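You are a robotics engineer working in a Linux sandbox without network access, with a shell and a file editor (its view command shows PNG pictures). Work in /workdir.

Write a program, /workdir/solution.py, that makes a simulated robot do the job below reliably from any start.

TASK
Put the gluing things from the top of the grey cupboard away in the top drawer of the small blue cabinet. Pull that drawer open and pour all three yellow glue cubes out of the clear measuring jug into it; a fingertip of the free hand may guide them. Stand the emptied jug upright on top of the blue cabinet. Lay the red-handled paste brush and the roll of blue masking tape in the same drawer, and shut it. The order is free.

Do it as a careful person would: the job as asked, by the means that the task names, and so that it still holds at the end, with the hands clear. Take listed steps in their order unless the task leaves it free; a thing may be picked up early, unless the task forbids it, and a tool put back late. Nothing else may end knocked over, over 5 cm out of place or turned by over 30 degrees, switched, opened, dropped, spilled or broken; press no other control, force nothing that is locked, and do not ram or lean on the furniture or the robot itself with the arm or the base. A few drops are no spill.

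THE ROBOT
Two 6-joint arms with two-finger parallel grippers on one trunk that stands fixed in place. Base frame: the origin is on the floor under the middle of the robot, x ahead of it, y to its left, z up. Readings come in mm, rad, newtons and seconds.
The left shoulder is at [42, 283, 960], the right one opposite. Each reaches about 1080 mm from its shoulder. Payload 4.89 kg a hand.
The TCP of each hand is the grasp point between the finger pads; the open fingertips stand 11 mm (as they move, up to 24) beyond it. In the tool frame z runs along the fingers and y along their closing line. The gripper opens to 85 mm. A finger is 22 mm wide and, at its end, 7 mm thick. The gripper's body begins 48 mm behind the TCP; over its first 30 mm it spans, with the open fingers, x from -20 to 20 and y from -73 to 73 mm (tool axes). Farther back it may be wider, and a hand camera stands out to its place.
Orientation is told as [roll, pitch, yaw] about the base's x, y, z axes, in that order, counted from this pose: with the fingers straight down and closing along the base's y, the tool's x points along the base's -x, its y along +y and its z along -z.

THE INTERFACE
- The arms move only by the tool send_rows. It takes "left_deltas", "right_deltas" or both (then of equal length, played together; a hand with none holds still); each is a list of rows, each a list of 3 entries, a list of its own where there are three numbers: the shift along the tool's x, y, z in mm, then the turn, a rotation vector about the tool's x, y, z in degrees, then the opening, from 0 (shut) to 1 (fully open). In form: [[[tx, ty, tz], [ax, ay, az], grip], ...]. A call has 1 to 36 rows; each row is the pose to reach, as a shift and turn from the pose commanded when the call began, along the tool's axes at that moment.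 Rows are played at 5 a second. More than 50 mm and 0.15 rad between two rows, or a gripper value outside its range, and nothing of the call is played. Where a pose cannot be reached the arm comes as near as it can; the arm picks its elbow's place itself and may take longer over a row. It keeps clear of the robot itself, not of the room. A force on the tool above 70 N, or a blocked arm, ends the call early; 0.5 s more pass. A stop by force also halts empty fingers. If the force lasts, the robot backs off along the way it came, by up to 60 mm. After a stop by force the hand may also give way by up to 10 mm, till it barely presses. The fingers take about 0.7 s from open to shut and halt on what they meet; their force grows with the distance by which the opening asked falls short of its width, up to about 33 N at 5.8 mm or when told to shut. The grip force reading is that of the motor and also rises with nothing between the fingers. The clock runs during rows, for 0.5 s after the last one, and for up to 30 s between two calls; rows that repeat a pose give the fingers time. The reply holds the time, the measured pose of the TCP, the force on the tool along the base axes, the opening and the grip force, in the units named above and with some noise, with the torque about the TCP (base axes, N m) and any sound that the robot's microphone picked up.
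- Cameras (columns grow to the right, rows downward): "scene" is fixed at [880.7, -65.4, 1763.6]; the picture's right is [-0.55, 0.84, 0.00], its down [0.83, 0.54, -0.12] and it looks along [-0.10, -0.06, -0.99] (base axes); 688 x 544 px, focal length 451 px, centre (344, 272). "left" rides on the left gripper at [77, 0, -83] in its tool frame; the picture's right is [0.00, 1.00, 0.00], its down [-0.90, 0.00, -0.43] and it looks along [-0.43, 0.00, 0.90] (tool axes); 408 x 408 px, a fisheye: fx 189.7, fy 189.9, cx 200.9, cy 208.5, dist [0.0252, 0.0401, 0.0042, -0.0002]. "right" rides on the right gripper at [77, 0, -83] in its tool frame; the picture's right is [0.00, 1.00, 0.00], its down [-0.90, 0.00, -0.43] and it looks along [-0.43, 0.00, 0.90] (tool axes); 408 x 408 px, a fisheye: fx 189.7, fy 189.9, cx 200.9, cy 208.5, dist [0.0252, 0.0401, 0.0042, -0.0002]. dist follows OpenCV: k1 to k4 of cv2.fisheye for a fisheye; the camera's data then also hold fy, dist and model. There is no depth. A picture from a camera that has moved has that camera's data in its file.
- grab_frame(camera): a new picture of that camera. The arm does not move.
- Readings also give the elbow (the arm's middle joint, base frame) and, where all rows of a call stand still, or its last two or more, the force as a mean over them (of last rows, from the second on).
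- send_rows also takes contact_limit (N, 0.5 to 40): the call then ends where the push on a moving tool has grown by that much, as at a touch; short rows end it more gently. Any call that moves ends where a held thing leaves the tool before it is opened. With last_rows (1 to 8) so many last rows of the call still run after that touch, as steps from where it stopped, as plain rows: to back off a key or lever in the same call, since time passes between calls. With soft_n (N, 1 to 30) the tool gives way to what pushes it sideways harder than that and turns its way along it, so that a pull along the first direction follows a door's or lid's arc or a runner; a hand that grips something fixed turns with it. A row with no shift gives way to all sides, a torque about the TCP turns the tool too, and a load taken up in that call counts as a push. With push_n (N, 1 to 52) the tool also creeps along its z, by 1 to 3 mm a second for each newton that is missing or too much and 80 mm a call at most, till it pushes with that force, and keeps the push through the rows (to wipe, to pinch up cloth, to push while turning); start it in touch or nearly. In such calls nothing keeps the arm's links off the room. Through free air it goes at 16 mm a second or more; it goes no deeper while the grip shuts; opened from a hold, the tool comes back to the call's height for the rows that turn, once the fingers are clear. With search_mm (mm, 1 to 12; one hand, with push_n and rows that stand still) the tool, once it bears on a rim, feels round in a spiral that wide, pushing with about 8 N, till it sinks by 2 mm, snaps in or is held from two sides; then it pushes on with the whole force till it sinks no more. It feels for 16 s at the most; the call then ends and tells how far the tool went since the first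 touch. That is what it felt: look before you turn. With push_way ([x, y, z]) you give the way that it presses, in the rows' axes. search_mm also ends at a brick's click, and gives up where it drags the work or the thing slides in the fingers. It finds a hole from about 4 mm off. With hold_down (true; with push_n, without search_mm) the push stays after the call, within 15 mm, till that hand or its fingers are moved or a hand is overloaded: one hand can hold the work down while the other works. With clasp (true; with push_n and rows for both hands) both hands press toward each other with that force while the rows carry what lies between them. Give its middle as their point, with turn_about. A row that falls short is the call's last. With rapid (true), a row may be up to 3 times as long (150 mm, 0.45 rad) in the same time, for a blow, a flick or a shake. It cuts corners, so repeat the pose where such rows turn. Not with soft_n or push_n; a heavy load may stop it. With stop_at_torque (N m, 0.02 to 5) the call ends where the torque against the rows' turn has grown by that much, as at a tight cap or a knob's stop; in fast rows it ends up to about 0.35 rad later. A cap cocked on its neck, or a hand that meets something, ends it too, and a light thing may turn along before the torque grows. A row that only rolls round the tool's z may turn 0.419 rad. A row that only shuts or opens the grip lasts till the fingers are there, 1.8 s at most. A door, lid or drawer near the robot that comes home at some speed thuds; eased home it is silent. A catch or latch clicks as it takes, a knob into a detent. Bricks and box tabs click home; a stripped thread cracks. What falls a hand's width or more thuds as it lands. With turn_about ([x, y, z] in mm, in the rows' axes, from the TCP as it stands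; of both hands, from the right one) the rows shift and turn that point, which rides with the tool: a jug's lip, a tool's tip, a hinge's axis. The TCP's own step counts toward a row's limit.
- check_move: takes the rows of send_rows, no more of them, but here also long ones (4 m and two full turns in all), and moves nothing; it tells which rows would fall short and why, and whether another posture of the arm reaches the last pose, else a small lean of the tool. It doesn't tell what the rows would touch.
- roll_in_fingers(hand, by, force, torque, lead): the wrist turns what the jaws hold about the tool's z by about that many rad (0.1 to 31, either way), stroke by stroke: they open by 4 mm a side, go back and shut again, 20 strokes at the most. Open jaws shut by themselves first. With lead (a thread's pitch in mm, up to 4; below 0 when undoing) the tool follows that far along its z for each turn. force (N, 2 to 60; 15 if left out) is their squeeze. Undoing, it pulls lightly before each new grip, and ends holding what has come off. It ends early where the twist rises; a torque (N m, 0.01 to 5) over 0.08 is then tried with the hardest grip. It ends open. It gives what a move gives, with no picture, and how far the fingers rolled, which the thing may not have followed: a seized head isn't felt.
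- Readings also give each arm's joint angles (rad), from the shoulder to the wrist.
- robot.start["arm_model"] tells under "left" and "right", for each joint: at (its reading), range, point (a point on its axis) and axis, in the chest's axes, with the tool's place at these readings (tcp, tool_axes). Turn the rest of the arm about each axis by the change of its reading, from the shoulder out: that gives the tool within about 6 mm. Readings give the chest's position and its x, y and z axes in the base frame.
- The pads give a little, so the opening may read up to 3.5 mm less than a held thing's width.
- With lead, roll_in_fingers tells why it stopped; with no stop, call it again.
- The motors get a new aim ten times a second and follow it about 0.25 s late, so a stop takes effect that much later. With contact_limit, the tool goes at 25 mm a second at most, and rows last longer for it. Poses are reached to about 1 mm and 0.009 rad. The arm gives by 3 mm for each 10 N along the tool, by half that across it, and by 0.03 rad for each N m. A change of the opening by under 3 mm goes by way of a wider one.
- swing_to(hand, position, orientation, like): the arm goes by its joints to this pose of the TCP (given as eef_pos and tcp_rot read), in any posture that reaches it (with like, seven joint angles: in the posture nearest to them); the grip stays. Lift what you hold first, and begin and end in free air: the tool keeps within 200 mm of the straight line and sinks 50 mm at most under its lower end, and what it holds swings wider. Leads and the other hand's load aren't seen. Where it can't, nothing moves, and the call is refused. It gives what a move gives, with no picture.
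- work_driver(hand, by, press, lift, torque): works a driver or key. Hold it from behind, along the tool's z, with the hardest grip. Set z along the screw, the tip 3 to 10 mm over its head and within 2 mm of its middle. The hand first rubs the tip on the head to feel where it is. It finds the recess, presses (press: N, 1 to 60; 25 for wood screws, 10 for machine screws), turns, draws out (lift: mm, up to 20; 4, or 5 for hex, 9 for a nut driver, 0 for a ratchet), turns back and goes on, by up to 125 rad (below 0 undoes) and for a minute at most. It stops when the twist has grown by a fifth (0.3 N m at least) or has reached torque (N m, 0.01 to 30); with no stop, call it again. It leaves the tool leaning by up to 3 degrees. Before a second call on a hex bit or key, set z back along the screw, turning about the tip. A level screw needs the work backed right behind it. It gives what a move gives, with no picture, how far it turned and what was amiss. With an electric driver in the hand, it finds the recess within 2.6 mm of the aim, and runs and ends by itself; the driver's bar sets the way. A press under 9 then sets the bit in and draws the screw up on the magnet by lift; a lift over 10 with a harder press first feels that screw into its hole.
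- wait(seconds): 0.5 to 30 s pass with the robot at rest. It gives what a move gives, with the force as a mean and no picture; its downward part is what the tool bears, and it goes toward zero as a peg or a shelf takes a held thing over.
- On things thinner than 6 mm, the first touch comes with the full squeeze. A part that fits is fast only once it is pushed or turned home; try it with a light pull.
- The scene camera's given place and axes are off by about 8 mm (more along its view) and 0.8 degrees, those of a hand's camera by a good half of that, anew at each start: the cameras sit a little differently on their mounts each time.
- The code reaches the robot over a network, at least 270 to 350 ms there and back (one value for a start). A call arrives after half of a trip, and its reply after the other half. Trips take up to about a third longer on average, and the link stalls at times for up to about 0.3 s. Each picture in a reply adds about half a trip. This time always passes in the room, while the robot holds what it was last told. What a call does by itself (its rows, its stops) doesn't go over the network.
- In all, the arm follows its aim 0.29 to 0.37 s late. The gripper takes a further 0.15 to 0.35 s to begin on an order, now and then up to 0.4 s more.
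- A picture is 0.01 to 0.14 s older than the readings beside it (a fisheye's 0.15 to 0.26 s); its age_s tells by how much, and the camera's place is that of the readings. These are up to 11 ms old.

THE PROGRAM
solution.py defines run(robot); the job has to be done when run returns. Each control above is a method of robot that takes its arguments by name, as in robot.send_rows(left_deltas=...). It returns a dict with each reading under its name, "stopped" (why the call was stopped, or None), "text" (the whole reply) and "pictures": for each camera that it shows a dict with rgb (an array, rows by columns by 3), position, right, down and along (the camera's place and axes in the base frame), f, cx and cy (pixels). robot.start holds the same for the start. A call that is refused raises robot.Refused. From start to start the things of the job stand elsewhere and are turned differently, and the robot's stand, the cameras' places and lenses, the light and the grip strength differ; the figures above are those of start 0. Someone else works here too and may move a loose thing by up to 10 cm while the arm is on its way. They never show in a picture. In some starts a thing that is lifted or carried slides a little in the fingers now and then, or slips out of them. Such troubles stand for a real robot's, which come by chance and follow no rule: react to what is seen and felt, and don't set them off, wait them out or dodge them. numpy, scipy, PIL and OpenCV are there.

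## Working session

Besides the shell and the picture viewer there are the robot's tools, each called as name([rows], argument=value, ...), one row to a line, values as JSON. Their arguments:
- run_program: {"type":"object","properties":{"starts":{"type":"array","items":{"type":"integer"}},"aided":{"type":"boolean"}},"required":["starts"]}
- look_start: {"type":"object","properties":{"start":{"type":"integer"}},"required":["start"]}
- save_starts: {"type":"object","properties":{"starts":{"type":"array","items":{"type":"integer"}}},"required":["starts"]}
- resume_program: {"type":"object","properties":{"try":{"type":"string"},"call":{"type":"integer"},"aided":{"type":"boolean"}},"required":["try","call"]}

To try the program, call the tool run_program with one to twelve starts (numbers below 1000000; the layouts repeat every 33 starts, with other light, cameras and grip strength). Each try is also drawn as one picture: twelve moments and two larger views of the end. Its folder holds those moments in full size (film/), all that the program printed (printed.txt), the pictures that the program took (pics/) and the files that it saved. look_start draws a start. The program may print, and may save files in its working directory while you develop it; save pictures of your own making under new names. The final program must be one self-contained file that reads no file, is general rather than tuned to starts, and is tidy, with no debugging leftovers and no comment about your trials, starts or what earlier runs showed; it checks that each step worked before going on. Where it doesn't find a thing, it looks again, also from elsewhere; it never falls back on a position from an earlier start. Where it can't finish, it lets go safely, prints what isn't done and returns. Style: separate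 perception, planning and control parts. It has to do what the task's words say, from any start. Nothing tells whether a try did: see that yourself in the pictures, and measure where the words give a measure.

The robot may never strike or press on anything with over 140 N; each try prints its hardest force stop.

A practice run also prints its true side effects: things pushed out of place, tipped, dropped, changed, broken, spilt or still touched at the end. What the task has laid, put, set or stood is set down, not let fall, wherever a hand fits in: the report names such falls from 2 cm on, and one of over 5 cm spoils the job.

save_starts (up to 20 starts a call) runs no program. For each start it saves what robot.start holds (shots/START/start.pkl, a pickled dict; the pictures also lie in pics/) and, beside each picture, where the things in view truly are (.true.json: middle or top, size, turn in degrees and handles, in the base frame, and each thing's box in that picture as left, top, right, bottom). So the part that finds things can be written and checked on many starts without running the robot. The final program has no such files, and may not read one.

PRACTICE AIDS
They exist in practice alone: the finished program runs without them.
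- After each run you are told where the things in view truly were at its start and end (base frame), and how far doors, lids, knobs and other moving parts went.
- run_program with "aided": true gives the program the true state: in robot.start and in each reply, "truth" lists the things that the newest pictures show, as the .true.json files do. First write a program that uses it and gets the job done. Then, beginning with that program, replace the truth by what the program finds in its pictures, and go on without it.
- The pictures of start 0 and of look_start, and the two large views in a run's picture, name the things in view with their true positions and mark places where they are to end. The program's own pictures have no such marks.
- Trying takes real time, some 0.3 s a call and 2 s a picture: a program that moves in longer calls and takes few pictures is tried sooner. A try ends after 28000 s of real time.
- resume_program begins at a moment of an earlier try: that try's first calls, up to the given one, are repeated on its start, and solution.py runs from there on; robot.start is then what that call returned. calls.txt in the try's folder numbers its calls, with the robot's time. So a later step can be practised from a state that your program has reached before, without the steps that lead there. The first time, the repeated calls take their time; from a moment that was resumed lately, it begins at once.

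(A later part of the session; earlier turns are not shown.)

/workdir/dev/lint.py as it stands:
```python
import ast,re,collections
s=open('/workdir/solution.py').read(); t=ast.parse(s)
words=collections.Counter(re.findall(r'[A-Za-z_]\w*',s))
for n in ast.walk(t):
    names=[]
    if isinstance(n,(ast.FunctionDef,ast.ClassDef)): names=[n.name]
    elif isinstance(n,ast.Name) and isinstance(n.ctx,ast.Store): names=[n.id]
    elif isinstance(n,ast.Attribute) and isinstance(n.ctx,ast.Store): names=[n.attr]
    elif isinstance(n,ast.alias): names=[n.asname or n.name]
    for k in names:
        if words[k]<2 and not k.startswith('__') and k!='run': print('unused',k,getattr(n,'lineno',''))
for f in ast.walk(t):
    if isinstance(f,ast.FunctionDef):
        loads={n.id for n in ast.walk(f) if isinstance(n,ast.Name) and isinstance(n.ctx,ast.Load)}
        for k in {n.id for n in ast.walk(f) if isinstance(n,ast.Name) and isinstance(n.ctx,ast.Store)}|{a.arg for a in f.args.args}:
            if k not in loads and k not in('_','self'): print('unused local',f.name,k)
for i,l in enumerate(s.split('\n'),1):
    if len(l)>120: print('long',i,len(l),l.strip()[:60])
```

View /workdir/dev/m.png

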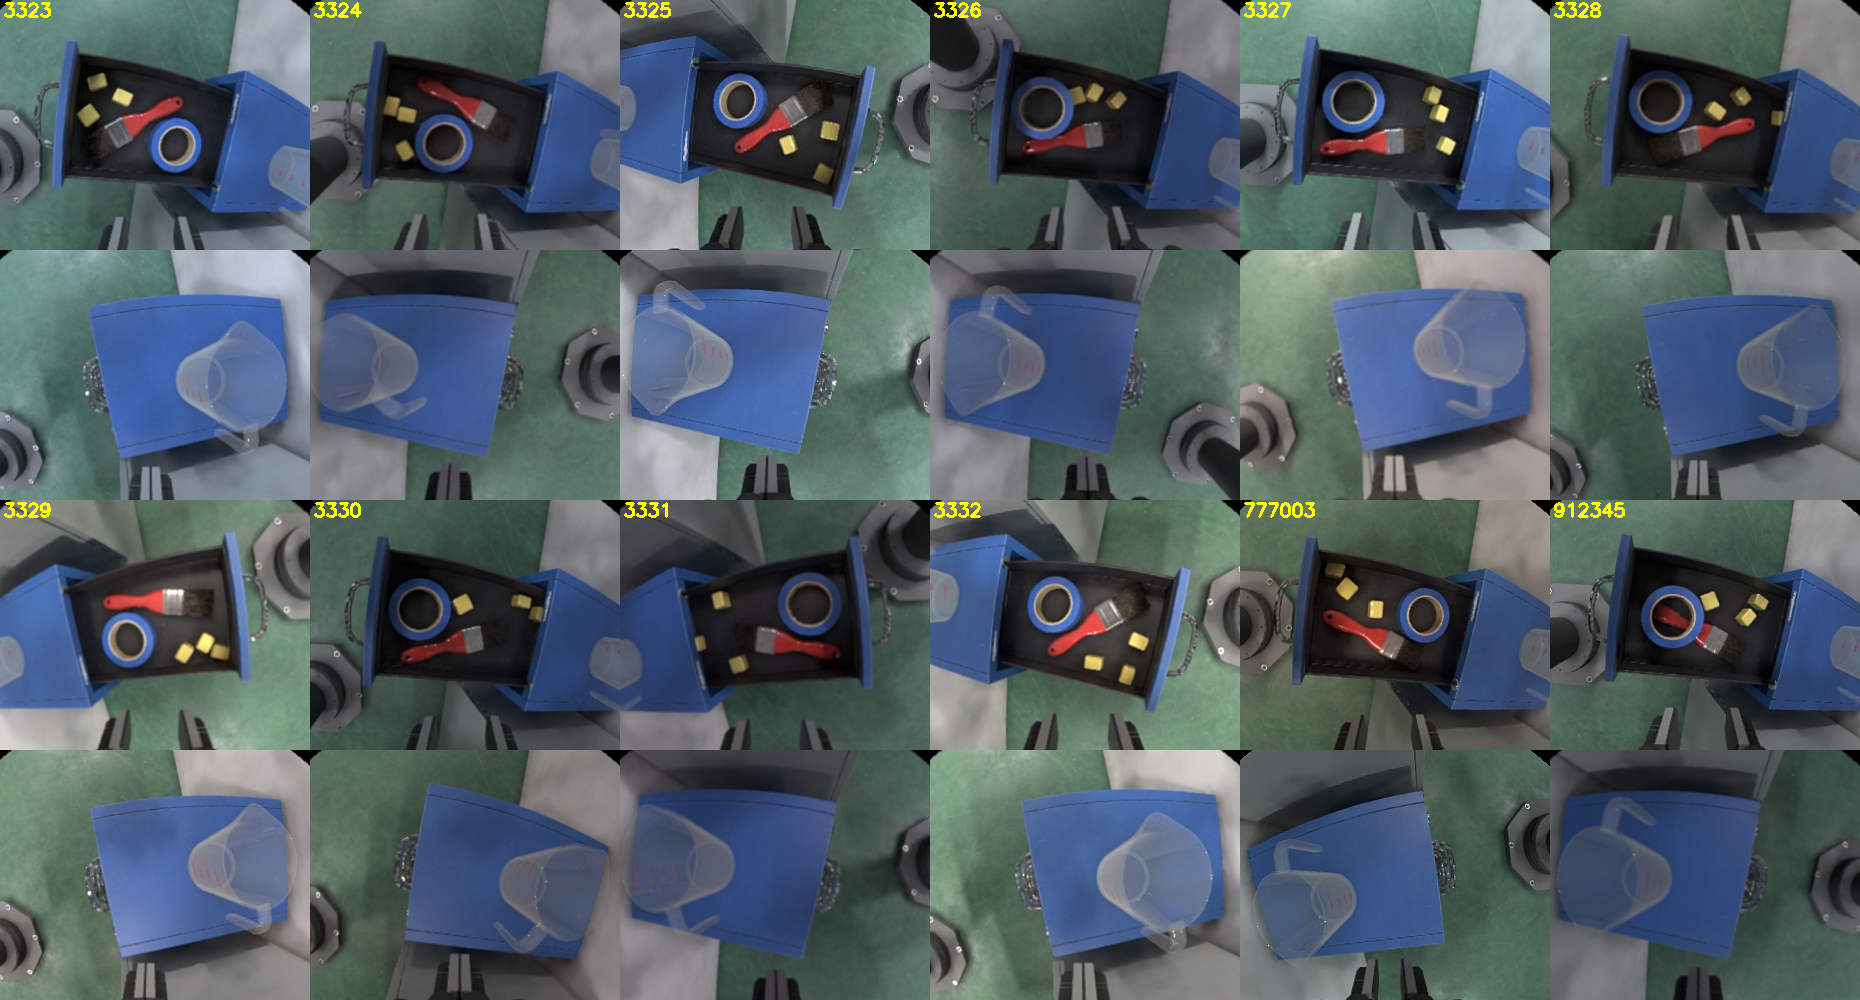

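```bash
cd /workdir && ls runs | tail -50 && cmp solution.py dev/v3/solution.py && python3 dev/lint.py; for s in 3302 3314 3325 3328 3331 3309; do d=$(ls -d runs/02*_start$s); echo "== $d"; cat $d/printed.txt; grep -n -i "left the tool" $d/calls.txt; ls $d; done
```

```text
014_start335
014_start345
014_start348
014_start349
014_start352
014_start353
014_start354
014_start355
014_start356
014_start359
014_start361
014_start362
019_start335
019_start355
019_start362
020_start3300
020_start3301
020_start3302
020_start3303
020_start3304
020_start3305
020_start3306
020_start3307
020_start3308
020_start3309
020_start3310
020_start3311
021_start3312
021_start3313
021_start3314
021_start3315
021_start3316
021_start3317
021_start3318
021_start3319
021_start3320
021_start3321
021_start3322
022_start3323
022_start3324
022_start3325
022_start3326
022_start3327
022_start3328
022_start3329
022_start3330
022_start3331
022_start3332
022_start777003
022_start912345
== runs/020_start3302
Setback: the right arm did not get there: stopped in row 1 (right hand): the held thing left the tool; the commanded pose is now the measured one.
The job is done.
calls.txt
film
film.png
pics
printed.txt
solution.py
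== runs/021_start3314
Setback: the right arm did not get there: stopped in row 4 (right hand): the held thing left the tool; the commanded pose is now the measured one.
The job is done.
calls.txt
film
film.png
pics
printed.txt
solution.py
== runs/022_start3325
Setback: the right arm did not get there: stopped in row 20 (right hand): the held thing left the tool; the commanded pose is now the measured one.
The job is done.
calls.txt
film
film.png
pics
printed.txt
solution.py
== runs/022_start3328
Setback: the right arm did not get there: stopped in row 21 (right hand): the held thing left the tool; the commanded pose is now the measured one.
The job is done.
calls.txt
film
film.png
pics
printed.txt
solution.py
== runs/022_start3331
Setback: the tape is not rightly in the fingers.
The job is done.
calls.txt
film
film.png
pics
printed.txt
solution.py
== runs/020_start3309
The job is done.
calls.txt
film
film.png
pics
printed.txt
solution.py
```

```bash
cd /workdir && sed -n 1,420p solution.py
```

```text
"""Puts the gluing things away in the top drawer of the blue cabinet.

The parts are: geometry, perception (pictures to poses), planning (poses to
collision-free paths) and control (paths to robot calls, and the job itself).
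Lengths are in mm, angles in rad, poses are 4x4 matrices in the base frame.
"""
import itertools
import math
from dataclasses import dataclass, field
from functools import cached_property

import cv2
import numpy as np
from scipy.sparse.csgraph import dijkstra
from scipy.spatial.transform import Rotation

DEG = math.pi / 180
HANDS = ("left", "right")

# Furniture. The cabinet's frame lies on the floor under its middle, x into it.
CABINET_DEPTH, CABINET_WIDTH, CABINET_TOP = 400.0, 280.0, 620.0
CABINET_FRONT = -CABINET_DEPTH / 2
CUPBOARD_TOP = 800.0
CUPBOARD_X, CUPBOARD_Y = (-220.0, 205.0), (-1028.0, -218.0)
WALL_X = 208.0

# The top drawer, shut, in the cabinet's frame.
BAR_X, BAR_Z, BAR_THICKNESS = -240.0, 552.0, 12.0
PANEL_THICKNESS, PANEL_HALF_WIDTH, PANEL_BOTTOM, PANEL_TOP = 15.0, 117.0, 502.0, 596.0
DRAWER_FLOOR, DRAWER_RIM = 516.0, 575.0
DRAWER_HALF_WIDTH, DRAWER_LENGTH, DRAWER_FRONT_WALL = 99.0, 335.0, 22.0

# Loose things. Their frames lie in the middle of their foot.
TAPE_RADIUS, TAPE_CORE_RADIUS, TAPE_HOLE_RADIUS, TAPE_HEIGHT = 56.0, 41.0, 38.0, 25.0
# Brush: x runs from the handle to the bristles; (x, half width) along the handle.
BRUSH_HANDLE = ((-115, 0), (-111, 8.5), (-100, 13.5), (-83, 15), (-62, 13), (-38, 9.5),
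                (-23, 12), (-3, 19.5), (14, 24.5))
BRUSH_END, BRUSH_HALF_WIDTH, BRUSH_HEIGHT = 111.0, 25.5, 17.0
# Jug: x runs from the handle to the spout.
JUG_HEIGHT, JUG_RIM_RADIUS, JUG_FOOT_RADIUS, JUG_LIP = 145.0, 60.0, 50.0, 76.0
JUG_TINT = 3.0
STRAP_X, STRAP_WIDTH, STRAP_THICKNESS, STRAP_BOTTOM, STRAP_TOP = -95.5, 22.0, 9.5, 32.0, 139.0
# The jug's red scale: (height, first and last azimuth in degrees) of its strokes and figures.
JUG_SCALE = ((53, 70, 78), (67.5, 70, 103), (82, 70, 78), (95.5, 70, 103), (109, 70, 78), (122, 70, 112))
CUBE_SIDE, CUBE_HEIGHT, CUBE_COUNT = 32.0, 24.0, 3
CLUTTER_HEIGHT = 50.0

# Gripper.
FULL_OPENING, PAD_HALF_WIDTH = 85.0, 11.0


class Setback(Exception):
    """A step did not work out; the text tells which."""


# ======================================================================
# Geometry
# ======================================================================

def shift(x=0.0, y=0.0, z=0.0):
    """Translations; the arguments may be arrays."""
    x, y, z = np.broadcast_arrays(x, y, z)
    poses = np.tile(np.eye(4), x.shape + (1, 1))
    poses[..., :3, 3] = np.stack([x, y, z], -1)
    return poses


def turn(axis, angle):
    """Rotations about "x", "y" or "z"; the angle may be an array."""
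    angle = np.asarray(angle, float)
    i, j = {"x": (1, 2), "y": (2, 0), "z": (0, 1)}[axis]
    poses = np.tile(np.eye(4), angle.shape + (1, 1))
    poses[..., i, i] = poses[..., j, j] = np.cos(angle)
    poses[..., j, i], poses[..., i, j] = np.sin(angle), -np.sin(angle)
    return poses


def level(x, y, z, yaw):
    """Upright poses."""
    return shift(x, y, z) @ turn("z", yaw)


def inverse(poses):
    return np.linalg.inv(poses)


def transform(poses, points):
    """Carries points (..., m, 3) from the frames poses (..., 4, 4) to the base."""
    return np.asarray(points, float) @ np.swapaxes(poses[..., :3, :3], -1, -2) + poses[..., None, :3, 3]


def place_of(poses):
    return poses[..., :3, 3]


def yaw_of(poses):
    return np.arctan2(poses[..., 1, 0], poses[..., 0, 0])


def wrapped(angle):
    return (angle + math.pi) % (2 * math.pi) - math.pi


def unit(vectors):
    return vectors / (np.linalg.norm(vectors, axis=-1, keepdims=True) + 1e-9)


def dot(a, b):
    return (a * b).sum(-1)


def grid(*axes):
    """All combinations of the values given, one to a row."""
    return np.stack(np.meshgrid(*axes, indexing="ij"), -1).reshape(-1, len(axes)).astype(float)


def span(low, high, step):
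    """Values from low to high, both included, at most step apart."""
    return np.linspace(low, high, max(1, math.ceil(abs(high - low) / step)) + 1)


def circle(radius, z, count):
    angles = np.arange(count) * 2 * math.pi / count
    return np.stack([radius * np.cos(angles), radius * np.sin(angles), np.full(count, z)], -1)


def gap(a, b):
    """Distance and angle between two poses."""
    angle = Rotation.from_matrix(a[:3, :3].T @ b[:3, :3]).magnitude()
    return float(np.linalg.norm(place_of(a) - place_of(b))), float(angle)


def nearest_pose(poses, pose):
    """The index of the pose that is most like the one given."""
    return int(np.argmin([distance + 200 * angle for distance, angle in (gap(other, pose) for other in poses)]))


def straight(a, b, step, step_angle=0.1):
    """Poses on the straight way from a (left out) to b."""
    distance, angle = gap(a, b)
    count = max(1, math.ceil(distance / step), math.ceil(angle / step_angle))
    parts = np.arange(1, count + 1)[:, None] / count
    rotation = Rotation.from_matrix(a[:3, :3].T @ b[:3, :3]).as_rotvec()
    poses = np.tile(np.eye(4), (count, 1, 1))
    poses[:, :3, :3] = a[:3, :3] @ Rotation.from_rotvec(parts * rotation).as_matrix()
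    poses[:, :3, 3] = place_of(a) + parts * (place_of(b) - place_of(a))
    return poses


def fingertip(width):
    """How far the fingertips stand beyond the TCP at this opening."""
    return math.sqrt(57.2 ** 2 - (width / 2 - 5.1) ** 2) - 32.3


FINGERS_DOWN = turn("y", math.pi)



# ======================================================================
# Perception
# ======================================================================

def ramp(values, low, high):
    return np.clip((values - low) / (high - low), 0, 1).astype(np.float32)


class Lens:
    """Where a camera stood for a picture and how it maps the room to pixels.

    The mount is the camera's shift and turn away from its given place, in its own axes.
    """

    def __init__(self, picture, mount=(0.0,) * 6):
        axes = np.array([picture["right"], picture["down"], picture["along"]], float)
        self.position = np.array(picture["position"], float) + np.asarray(mount[:3]) @ axes
        self.axes = cv2.Rodrigues(np.array(mount[3:], float))[0].T @ axes
        self.focal = np.array([picture["f"], picture.get("fy", picture["f"])], float)
        self.centre = np.array([picture["cx"], picture["cy"]], float)
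        self.distortion = picture["dist"] if picture.get("model") == "fisheye" else None

    def project(self, points):
        local = (points - self.position) @ self.axes.T
        if self.distortion is None:
            scale = 1 / np.maximum(local[..., 2], 1e-3)
        else:
            radius = np.hypot(local[..., 0], local[..., 1]) + 1e-9
            angle = np.arctan2(radius, local[..., 2])
            scale = angle * np.polyval([*self.distortion[::-1], 1], angle ** 2) / radius
        return self.centre + self.focal * local[..., :2] * scale[..., None]


class Camera(Lens):
    """One picture, with its projection and its maps of colour evidence (0 to 1)."""

    def __init__(self, picture, mount=(0.0,) * 6):
        super().__init__(picture, mount)
        self.picture, self.rgb = picture, np.asarray(picture["rgb"], np.float32)

    def sample(self, image, points):
        """Values of a map where these base points appear; 0 outside the picture."""
        pixels = np.clip(self.project(points), -9, 9999).astype(np.float32)
        flat = pixels.reshape(-1, pixels.shape[-2], 2)
        parts = [cv2.remap(image, flat[k:k + 30000], None, cv2.INTER_LINEAR) for k in range(0, len(flat), 30000)]
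        return np.concatenate(parts).reshape(pixels.shape[:-1])

    @cached_property
    def clear(self):
        """1 where the picture shows the room, 0 on a fisheye's dark corners and at the hand's own fingers."""
        rows, columns = np.indices(self.rgb.shape[:2])
        across, down = (columns - self.centre[0]) / self.focal[0], (rows - self.centre[1]) / self.focal[1]
        hidden = (np.hypot(across, down) > 1.1) | (down > 0.1)
        return 1 - (hidden & (self.distortion is not None)).astype(np.float32)

    @cached_property
    def _cast(self):
        """The colour cast, as logarithms of the three channels' gains."""
        logs = np.log(cv2.GaussianBlur(self.rgb, (0, 0), 0.7) + 8)
        greyish = logs[(np.ptp(logs, axis=-1) < 0.25) & (self.rgb.mean(-1) > 70)]
        if len(greyish) < 2000:
            return np.zeros(3, np.float32)
        return np.median(greyish - greyish.mean(-1, keepdims=True), axis=0)

    @cached_property
    def _logs(self):
        """Logarithms of the three channels, with the colour cast taken out."""
        return np.moveaxis(np.log(cv2.GaussianBlur(self.rgb, (0, 0), 0.7) + 8) - self._cast, -1, 0)

    @cached_property
    def brightness(self):
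        return self._logs.mean(0).astype(np.float32)

    @cached_property
    def blue(self):
        r, g, b = self._logs
        return ramp(np.minimum(b - r - 0.12, 1.6 * (b - g - 0.08)), 0.05, 0.45)

    @cached_property
    def blueness(self):
        """Like blue, but linear in the pixels' values, so that a blurred edge keeps its place."""
        return (self.rgb[..., 2] - self.rgb[..., :2].mean(-1)) / 70

    @cached_property
    def tint(self):
        """Greenness, in steps of about what the jug's clear plastic adds to grey."""
        r, g, b = np.moveaxis((cv2.GaussianBlur(self.rgb, (0, 0), 0.9) + 8) * np.exp(-self._cast), -1, 0)
        return (g - (r + b) / 2) / 2

    @cached_property
    def veil(self):
        """Rises by about 1 where the jug's plastic draws whatever lies behind it toward its own tint."""
        return -4 * np.log(np.abs(self.tint - JUG_TINT) + 1)

    @cached_property
    def darkness(self):
        return 1 - self.rgb.mean(-1) / 100

    @cached_property
    def red(self):
        r, g, b = self._logs
        return ramp(np.minimum(r - g, r - b) - np.maximum(g - b - 0.15, 0), 0.2, 0.7)

    @cached_property
    def yellow(self):
        r, g, b = self._logs
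        return ramp(g - b - 1.3 * np.abs(r - g - 0.27 * (g - b)), 0.13, 0.3)


@dataclass
class Edges:
    """Points of a thing, the pixels at which their edges were found, and the directions across these."""
    points: np.ndarray
    pixels: np.ndarray
    normals: np.ndarray

    def misses(self, lens, pose):
        return dot(lens.project(transform(pose, self.points)) - self.pixels, self.normals)


class Outline:
    """Points on a thing's edges. Each counts where just one of its two faces is seen."""

    def __init__(self, points, tangents, outward, first, second):
        self.points, self.tangents, self.outward, self.first, self.second = (
            np.array(part, float) for part in np.broadcast_arrays(points, tangents, outward, first, second))

    def __add__(self, other):
        return Outline(*(np.concatenate(pair) for pair in zip(vars(self).values(), vars(other).values())))

    def __getitem__(self, chosen):
        return Outline(*(part[chosen] for part in vars(self).values()))

    @staticmethod
    def edge(points, first, second):
        first, second = np.broadcast_arrays(np.asarray(first, float), np.asarray(second, float))
        return Outline(points, np.cross(first, second), first + second, first, second)

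    @staticmethod
    def border(corners, normal, step):
        """A flat patch; its corners run anticlockwise about the normal, the last side is left open."""
        corners, normal = np.array(corners, float), np.array(normal, float)
        parts = []
        for a, b in zip(corners[:-1], corners[1:]):
            count = max(1, round(np.linalg.norm(b - a) / step))
            points = a + (np.arange(count)[:, None] + 0.5) / count * (b - a)
            parts.append(Outline(points, unit(b - a), np.cross(unit(b - a), normal), normal, -normal))
        return sum(parts[1:], parts[0])

    @staticmethod
    def box(low, high, step):
        """The upper and the upright edges of a box."""
        bounds, axes, parts = np.array([low, high], float), np.eye(3), []
        for along in range(3):
            i, j = (along + 1) % 3, (along + 2) % 3
            for a, b in itertools.product((0, 1), repeat=2):
                if (i, a) == (2, 0) or (j, b) == (2, 0):
                    continue
                marks = span(bounds[0, along], bounds[1, along], step)
                points = (bounds[a, i] * axes[i] + bounds[b, j] * axes[j]
                          + (marks[:-1] + marks[1:])[:, None] / 2 * axes[along])
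                parts.append(Outline.edge(points, (2 * a - 1) * axes[i], (2 * b - 1) * axes[j]))
        return sum(parts[1:], parts[0])

    def _seen_from(self, camera, poses):
        """For each pose and point: whether it counts, and a step of one pixel outward."""
        view = transform(inverse(poses), camera.position[None]) - self.points
        counts = (dot(view, self.first) > 0) != (dot(view, self.second) > 0)
        across = unit(np.cross(self.tangents, view))
        across *= np.sign(dot(across, self.outward))[..., None]
        return counts, across * np.linalg.norm(view, axis=-1, keepdims=True) / camera.focal[0]

    def contrast(self, camera, image, poses, pixels=0.0, width=0.0, foreign=np.inf):
        """Mean of inside minus outside, taken this many pixels plus mm from the outline.

        Steps of more than foreign belong to other things and do not count.
        """
        counts, across = self._seen_from(camera, poses)
        across = pixels * across + width * unit(across)
        inside = camera.sample(image, transform(poses, self.points - across))
        outside_points = transform(poses, self.points + across)
        framed = camera.sample(np.ones_like(image), outside_points) > 0.99
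        steps = inside - camera.sample(image, outside_points)
        steps = np.clip(steps, -1, 1) * (np.abs(steps) < foreign)
        return (steps * counts * framed).sum(-1) / np.maximum(counts.sum(-1), 1)

    def edges(self, camera, image, pose, reach):
        """Of the points that are in sight: where the map steps down within so many pixels, and how many there are."""
        counts, across = self._seen_from(camera, pose)
        pixels = camera.project(transform(pose, self.points))
        normals = unit(camera.project(transform(pose, self.points + across)) - pixels)
        marks = np.arange(-reach - 1.5, reach + 1.6, 0.25)
        lines = (pixels[:, None] + marks[:, None] * normals[:, None]).astype(np.float32)
        values = cv2.remap(image, lines, None, cv2.INTER_LINEAR, borderValue=np.nan)
        steps = np.nan_to_num(values[:, :-12] - values[:, 12:])
        peaks = steps.argmax(1)[:, None]
        weights = np.maximum(steps - steps.max(1)[:, None] / 2, 0) * (np.abs(np.arange(steps.shape[1]) - peaks) < 12)
        pixels = pixels + normals * (weights @ marks[6:-6] / (weights.sum(1) + 1e-9))[:, None]
        in_sight = counts & np.isfinite(values).all(1)
        found = in_sight & (steps.max(1) > 0.2)
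        return Edges(self.points[found], pixels[found], normals[found]), in_sight.sum()


def climb(score, start, steps, rounds=3):
    """Searches ever finer grids for the values with the best score; gives both."""
    best, steps = np.array(start, float), np.array(steps, float)
    offsets = grid(*[np.arange(-2, 3)] * len(best))
    for _ in range(rounds):
        values = best + offsets * steps
        scores = score(values)
        best, steps = values[np.argmax(scores)], steps / 2.5
    return best, float(scores.max())


def climb_level(score, pose, step, step_angle, rounds=3):
    """Like climb, for the place and yaw of an upright thing."""
    def poses(values):
        return pose @ level(values[..., 0], values[..., 1], 0, values[..., 2])
    best, value = climb(lambda values: score(poses(values)), (0, 0, 0), (step, step, step_angle), rounds)
    return poses(best), value


def robust_fit(residuals, values, spreads):
    """The values that best cancel the residuals (in units of their noise), each drawn toward 0 by its spread."""
    for softness in (8, 4, 2, 1, 1):
        misses = residuals(values)
        slopes = np.array([residuals(values + 0.01 * step) - misses for step in np.diag(spreads)]) / 0.01
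        weighted = slopes / (1 + (misses / softness) ** 2)
        values = values - spreads * np.linalg.solve(weighted @ slopes.T + np.eye(len(values)),
                                                    weighted @ misses + values / spreads)
    return values


def pad_outline():
    """The long sides and the tips of the dark pads of an open hand, in the tool frame."""
    parts = []
    for side in (-1, 1):
        def corner(x, z):
            return 11.75 * x, side * (43.45 + 0.25 * x), 11.4 - z

        corners = [corner(-1, 28), corner(-1, 2), corner(-0.75, 0), corner(0.75, 0), corner(1, 2), corner(1, 28)]
        parts += [Outline.border(corners[k:k + 2][::side], (0, side, 0), 2) for k in (0, 2, 4)]
    return sum(parts[1:], parts[0])


def cabinet_outline(step):
    x, y = CABINET_DEPTH / 2 - 0.7, CABINET_WIDTH / 2 - 0.7
    return Outline.box((-x, -y, 60), (x, y, CABINET_TOP - 0.3), step)


@dataclass
class Sighting:
    """Edges in one picture: of the cabinet, or of the hand if its pose is given."""
    hand: str
    picture: dict
    edges: Edges
    tool: np.ndarray = None


class Calibration:
    """Fits the hand cameras' mounts and the cabinet's pose to the edges of the pads and of the cabinet's top."""
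    SPREADS = np.array([*[[3, 3, 6, 0.005, 0.005, 0.005]] * 2, [30, 30, 1, 0.002, 0.002, 0.1]])
```

```bash
cd /workdir && for s in 3302 3314 3325 3328; do d=$(ls -d runs/02*_start$s); echo "== $d"; cut -c1-170 $d/calls.txt | tail -n +1 | awk '{print}' | head -150; ls $d/pics | tr '\n' ' '; done | cut -c1-1500 | head -420
```

```text
== runs/020_start3302
1 0.3 s grab_frame
2 0.8 s grab_frame
3 1.8 s grab_frame
4 9.4 s send_rows
5 14.3 s send_rows
6 19.6 s send_rows
7 19.9 s grab_frame
8 26.6 s send_rows
9 28.3 s swing_to
10 29.8 s swing_to
11 35.5 s send_rows
12 37.4 s send_rows
13 42.9 s send_rows
14 44.7 s send_rows
15 46.5 s send_rows
16 59.4 s send_rows
17 61.7 s send_rows
18 66.1 s send_rows
19 66.5 s grab_frame
20 72.5 s send_rows
21 77.8 s send_rows
22 79.2 s swing_to
23 80.7 s swing_to
24 82.2 s swing_to
25 86.8 s send_rows
26 91.5 s send_rows
27 97.6 s send_rows
28 103.4 s send_rows
29 103.8 s grab_frame
30 114.8 s send_rows
31 115.2 s grab_frame
32 123.5 s send_rows
33 125.2 s swing_to
34 126.7 s swing_to
35 130.8 s send_rows
36 133.0 s send_rows
37 133.4 s grab_frame
38 138.0 s send_rows
39 138.4 s grab_frame
40 142.2 s send_rows
41 142.6 s grab_frame
42 146.1 s send_rows
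43 148.0 s send_rows
44 149.8 s send_rows
45 156.2 s send_rows
46 160.8 s send_rows
47 170.8 s send_rows
48 178.5 s send_rows
49 183.3 s send_rows
50 186.6 s send_rows
51 188.3 s send_rows
52 191.1 s send_rows
53 196.9 s send_rows
54 201.9 s send_rows
55 203.6 s swing_to
56 205.1 s swing_to
57 206.6 s swing_to
58 211.3 s send_rows
59 215.9 s send_rows
60 223.4 s send_rows
61 230.4 s send_rows
62 230.8 s grab_frame
63 238.4 s send_rows
64 238.8 s grab_frame
65 246.2 s send_rows
66 252.7 s send_rows
67 258.8 s send_rows
68 264.6 s send_rows
69 265.0 s grab_frame
70 274.1 s send_rows
71 276.1 s send_rows
72 276.5 s grab_frame
73 280.2 s send_rows
74 280.6 s grab_frame
75 283.8 s send_rows
76 284.1 s grab_frame
77 287.1 s send_rows
78 289.6 s send_rows
79 291.4 s send_rows
80 296.4 s send_rows
81 301.0 s send_rows
82 306.0 s send_rows
83 310.5 s send_rows
84 312.2 s send_rows
85 315.1 s send_rows
86 318.8 s send_rows
87 319.2 s grab_frame
88 325.7 s send_rows
89 331.1 s send_rows
90 331.5 s grab_frame
91 338.7 s send_rows
92 340.4 s send_rows
93 340.9 s grab_frame
94 344.4 s send_rows
95 344.8 s grab_frame
96 347.8 s send_rows
97 348.2 s grab_frame
98 351.0 s send_rows
99 352.8 s send_rows
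100 354.7 s send_rows
101 355.9 s send_rows
102 357.7 s send_rows
103 360.5 s send_rows
104 368.0 s send_rows
105 368.4 s grab_frame
106 375.9 s send_rows
107 377.5 s send_rows
108 377.9 s grab_frame
109 381.4 s send_rows
110 381.8 s grab_frame
111 384.8 s send_rows
112 385.2 s grab_frame
113 387.9 s send_rows
114 389.7 s send_rows
115 391.7 s send_rows
116 396.4 s send_rows
117 401.0 s send_rows
118 406.1 s send_rows
119 408.5 s send_rows
120 410.3 s send_rows
121 413.1 s send_rows
122 417.3 s send_rows
123 417.7 s grab_frame
124 423.0 s send_rows
125 424.9 s send_rows
126 430.3 s send_rows
127 442.6 s send_rows
128 448.0 s send_rows
129 450.2 s send_rows
130 455.9 s send_rows
131 456.3 s grab_frame
132 463.6 s send_rows
133 470.0 s send_rows
134 476.3 s send_rows
000_left.json 000_left.png 000_right.json 000_right.png 000_scene.json 000_scene.png 001_scene.json 001_scene.png 002_left.json 002_left.png 003_right.json 003_right.png 009_left.json 009_left.png 026_left.json 026_left.png 041_right.json 041_right.png 044_right.json 044_right.png 052_right.json 052_right.png 055_right.json 055_right.png 057_right.json 057_right.png 085_left.json 085_left.png 088_left.json 088_left.png 094_right.json 094_right.png 098_right.json 098_right.png 100_right.json 100_right.png 102_right.json 102_right.png 115_right.json 115_right.png 119_right.json 119_right.png 122_right.json 122_right.png 125_right.json 125_right.png 127_right.json 127_right.png 136_right.json 136_right.png 139_right.json 139_right.png 141_right.json 141_right.png 143_right.json 143_right.png 156_right.json 156_right.png 166_right.json 166_right.png == runs/021_start3314
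1 0.2 s grab_frame
2 0.7 s grab_frame
3 1.8 s grab_frame
4 12.6 s send_rows
5 17.9 s send_rows
6 18.2 s grab_frame
7 24.8 s send_rows
8 26.4 s swing_to
9 27.9 s swing_to
10 34.3 s send_rows
11 36.2 s send_rows
12 41.6 s send_rows
13 43.4 s send_rows
14 45.0 s send_rows
15 57.8 s send_rows
16 60.0 s send_rows
17 64.6 s send_rows
18 64.9 s grab_frame
19 71.3 s send_rows
20 76.7 s send_rows
21 78.1 s swing_to
22 79.5 s swing_to
23 81.0 s swing_to
24 85.7 s send_rows
25 90.3 s send_rows
26 95.7 s send_rows
27 100.9 s send_rows
28 101.2 s grab_frame
29 110.3 s send_rows
30 115.0 s send_rows
31 115.3 s grab_frame
32 123.9 s send_rows
33 125.4 s swing_to
34 126.9 s swing_to
35 130.9 s send_rows
36 132.8 s send_rows
37 133.1 s grab_frame
38 137.7 s send_rows
39 138.0 s grab_frame
40 141.8 s send_rows
41 142.1 s grab_frame
42 145.6 s send_rows
43 147.4 s send_rows
44 149.1 s send_rows
45 155.2 s send_rows
46 159.8 s send_rows
47 169.6 s send_rows
48 177.3 s send_rows
49 182.1 s send_rows
50 185.1 s send_rows
51 186.7 s send_rows
52 189.4 s send_rows
53 197.4 s send_rows
54 204.8 s send_rows
55 206.3 s swing_to
56 207.9 s swing_to
57 213.7 s send_rows
58 220.3 s send_rows
59 226.7 s send_rows
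60 227.0 s grab_frame
61 234.3 s send_rows
62 234.6 s grab_frame
63 242.0 s send_rows
64 248.5 s send_rows
65 254.0 s send_rows
66 259.3 s send_rows
67 259.6 s grab_frame
68 268.8 s send_rows
69 270.8 s send_rows
70 271.2 s grab_frame
71 275.1 s send_rows
72 275.4 s grab_frame
73 278.6 s send_rows
74 278.9 s grab_frame
75 281.8 s send_rows
76 284.3 s send_rows
77 287.0 s send_rows
78 288.7 s send_rows
79 291.5 s send_rows
80 296.4 s send_rows
81 301.0 s send_rows
82 301.3 s grab_frame
83 310.1 s send_rows
84 311.9 s send_rows
85 312.2 s grab_frame
86 315.9 s send_rows
87 316.2 s grab_frame
88 319.2 s send_rows
89 319.6 s grab_frame
90 322.4 s send_rows
91 324.7 s send_rows
92 326.5 s send_rows
93 332.1 s send_rows
94 337.5 s send_rows
95 342.5 s send_rows
96 346.7 s send_rows
97 348.3 s send_rows
98 351.1 s send_rows
99 355.2 s send_rows
100 355.6 s grab_frame
101 362.3 s send_rows
102 367.9 s send_rows
103 368.2 s grab_frame
104 377.6 s send_rows
105 379.2 s send_rows
106 379.6 s grab_frame
107 383.2 s send_rows
108 383.5 s grab_frame
109 386.4 s send_rows
110 386.7 s grab_frame
111 389.3 s send_rows
112 391.1 s send_rows
113 392.9 s send_rows
114 398.3 s send_rows
115 403.0 s send_rows
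116 408.0 s send_rows
117 412.6 s send_rows
118 414.2 s send_rows
119 416.9 s send_rows
120 422.6 s send_rows
121 422.9 s grab_frame
122 431.7 s send_rows
123 439.1 s send_rows
124 446.3 s send_rows
125 447.7 s swing_to
126 449.1 s swing_to
127 450.5 s swing_to
128 455.4 s send_rows
129 459.9 s send_rows
130 461.7 s send_rows
131 467.1 s send_rows
132 479.3 s send_rows
133 484.5 s send_rows
134 486.6 s send_rows
135 491.5 s send_rows
136 493.1 s swing_to
137 494.6 s swing_to
138 499.2 s send_rows
139 499.5 s grab_frame
140 508.0 s send_rows
141 515.1 s send_rows
000_left.json 000_left.png 000_right.json 000_right.png 000_scene.json 000_scene.png 001_scene.json 001_scene.png 002_left.json 002_left.png 003_right.json 003_right.png 008_left.json 008_left.png 025_left.json 025_left.png 039_right.json 039_right.png 044_right.json 044_right.png 052_right.json 052_right.png 054_right.json 054_right.png 057_right.json 057_right.png 083_left.json 083_left.png 085_left.json 085_left.png 092_right.json 092_right.png 095_right.json 095_right.png 098_right.json 098_right.png 100_right.json 100_right.png 109_right.json 109_right.png 113_right.json 113_right.png 115_right.json 115_right.png 117_right.json 117_right.png 130_right.json 130_right.png 133_right.json 133_right.png 137_right.json 137_right.png 139_right.json 139_right.png 141_right.json 141_right.png 154_right.json 154_right.png 174_left.json 174_left.png == runs/022_start3325
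1 0.2 s grab_frame
2 0.7 s grab_frame
3 1.5 s grab_frame
4 10.9 s send_rows
5 17.6 s send_rows
6 23.9 s send_rows
7 29.9 s send_rows
8 30.2 s grab_frame
9 37.5 s send_rows
10 39.0 s swing_to
11 40.5 s swing_to
12 48.1 s send_rows
13 50.6 s send_rows
14 56.1 s send_rows
15 57.6 s send_rows
16 59.3 s send_rows
17 72.2 s send_rows
18 74.4 s send_rows
19 82.1 s send_rows
20 82.4 s grab_frame
21 90.8 s send_rows
22 92.3 s swing_to
23 93.8 s swing_to
24 100.2 s send_rows
25 100.5 s grab_frame
26 108.8 s send_rows
27 114.0 s send_rows
28 114.2 s grab_frame
29 123.9 s send_rows
30 125.4 s swing_to
31 127.0 s swing_to
32 130.7 s send_rows
33 132.3 s send_rows
34 132.6 s grab_frame
35 137.1 s send_rows
36 137.3 s grab_frame
37 141.0 s send_rows
38 141.3 s grab_frame
39 144.9 s send_rows
40 146.7 s send_rows
41 148.4 s send_rows
42 154.9 s send_rows
43 159.4 s send_rows
44 169.5 s send_rows
45 177.1 s send_rows
46 181.8 s send_rows
47 184.8 s send_rows
48 186.5 s send_rows
49 189.3 s send_rows
50 195.6 s send_rows
51 197.2 s swing_to
52 198.7 s swing_to
53 203.1 s send_rows
54 203.3 s grab_frame
55 209.8 s send_rows
56 210.1 s grab_frame
57 217.8 s send_rows
58 224.3 s send_rows
59 224.6 s grab_frame
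60 231.3 s send_rows
61 233.0 s send_rows
62 233.3 s grab_frame
63 236.9 s send_rows
64 237.2 s grab_frame
65 240.3 s send_rows
66 240.6 s grab_frame
67 243.4 s send_rows
68 245.8 s send_rows
69 247.6 s send_rows
70 254.0 s send_rows
71 260.1 s send_rows
72 265.1 s send_rows
73 269.5 s send_rows
74 271.0 s send_rows
75 273.8 s send_rows
76 278.5 s send_rows
77 278.8 s grab_frame
78 286.3 s send_rows
79 292.5 s send_rows
80 292.8 s grab_frame
81 298.3 s send_rows
82 300.1 s send_rows
83 300.4 s grab_frame
84 303.8 s send_rows
85 304.0 s grab_frame
86 306.8 s send_rows
87 307.1 s grab_frame
88 309.7 s send_rows
89 311.4 s send_rows
90 313.2 s send_rows
91 318.1 s send_rows
92 319.9 s send_rows
93 322.6 s send_rows
94 328.9 s send_rows
95 329.2 s grab_frame
96 337.6 s send_rows
97 339.4 s send_rows
98 339.7 s grab_frame
99 343.3 s send_rows
100 343.6 s grab_frame
101 346.4 s send_rows
102 346.7 s grab_frame
103 349.3 s send_rows
104 351.0 s send_rows
105 352.8 s send_rows
106 360.4 s send_rows
107 367.9 s send_rows
108 372.9 s send_rows
109 377.0 s send_rows
110 378.6 s send_rows
111 381.3 s send_rows
112 386.9 s send_rows
113 387.1 s grab_frame
114 394.2 s send_rows
115 395.7 s send_rows
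116 401.0 s send_rows
117 413.4 s send_rows
118 418.9 s send_rows
119 421.0 s send_rows
120 427.3 s send_rows
121 427.6 s grab_frame
122 434.4 s send_rows
123 440.1 s send_rows
000_left.json 000_left.png 000_right.json 000_right.png 000_scene.json 000_scene.png 001_scene.json 001_scene.png 002_left.json 002_left.png 003_right.json 003_right.png 012_right.json 012_right.png 029_right.json 029_right.png 036_right.json 036_right.png 040_right.json 040_right.png 048_right.json 048_right.png 050_right.json 050_right.png 053_right.json 053_right.png 073_right.json 073_right.png 076_right.json 076_right.png 080_right.json 080_right.png 083_right.json 083_right.png 086_right.json 086_right.png 088_right.json 088_right.png 101_right.json 101_right.png 105_right.json 105_right.png 108_right.json 108_right.png 111_right.json 111_right.png 113_right.json 113_right.png 122_right.json 122_right.png 126_right.json 126_right.png 128_right.json 128_right.png 130_right.json 130_right.png 143_right.json 143_right.png 152_right.json 152_right.png == runs/022_start3328
1 0.2 s grab_frame
2 0.8 s grab_frame
3 1.7 s grab_frame
4 12.3 s send_rows
5 18.3 s send_rows
6 18.7 s grab_frame
7 25.2 s send_rows
8 26.9 s swing_to
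9 28.5 s swing_to
10 33.2 s send_rows
11 35.2 s send_rows
12 40.6 s send_rows
13 42.5 s send_rows
14 44.3 s send_rows
15 57.1 s send_rows
16 59.3 s send_rows
17 64.9 s send_rows
18 65.2 s grab_frame
```

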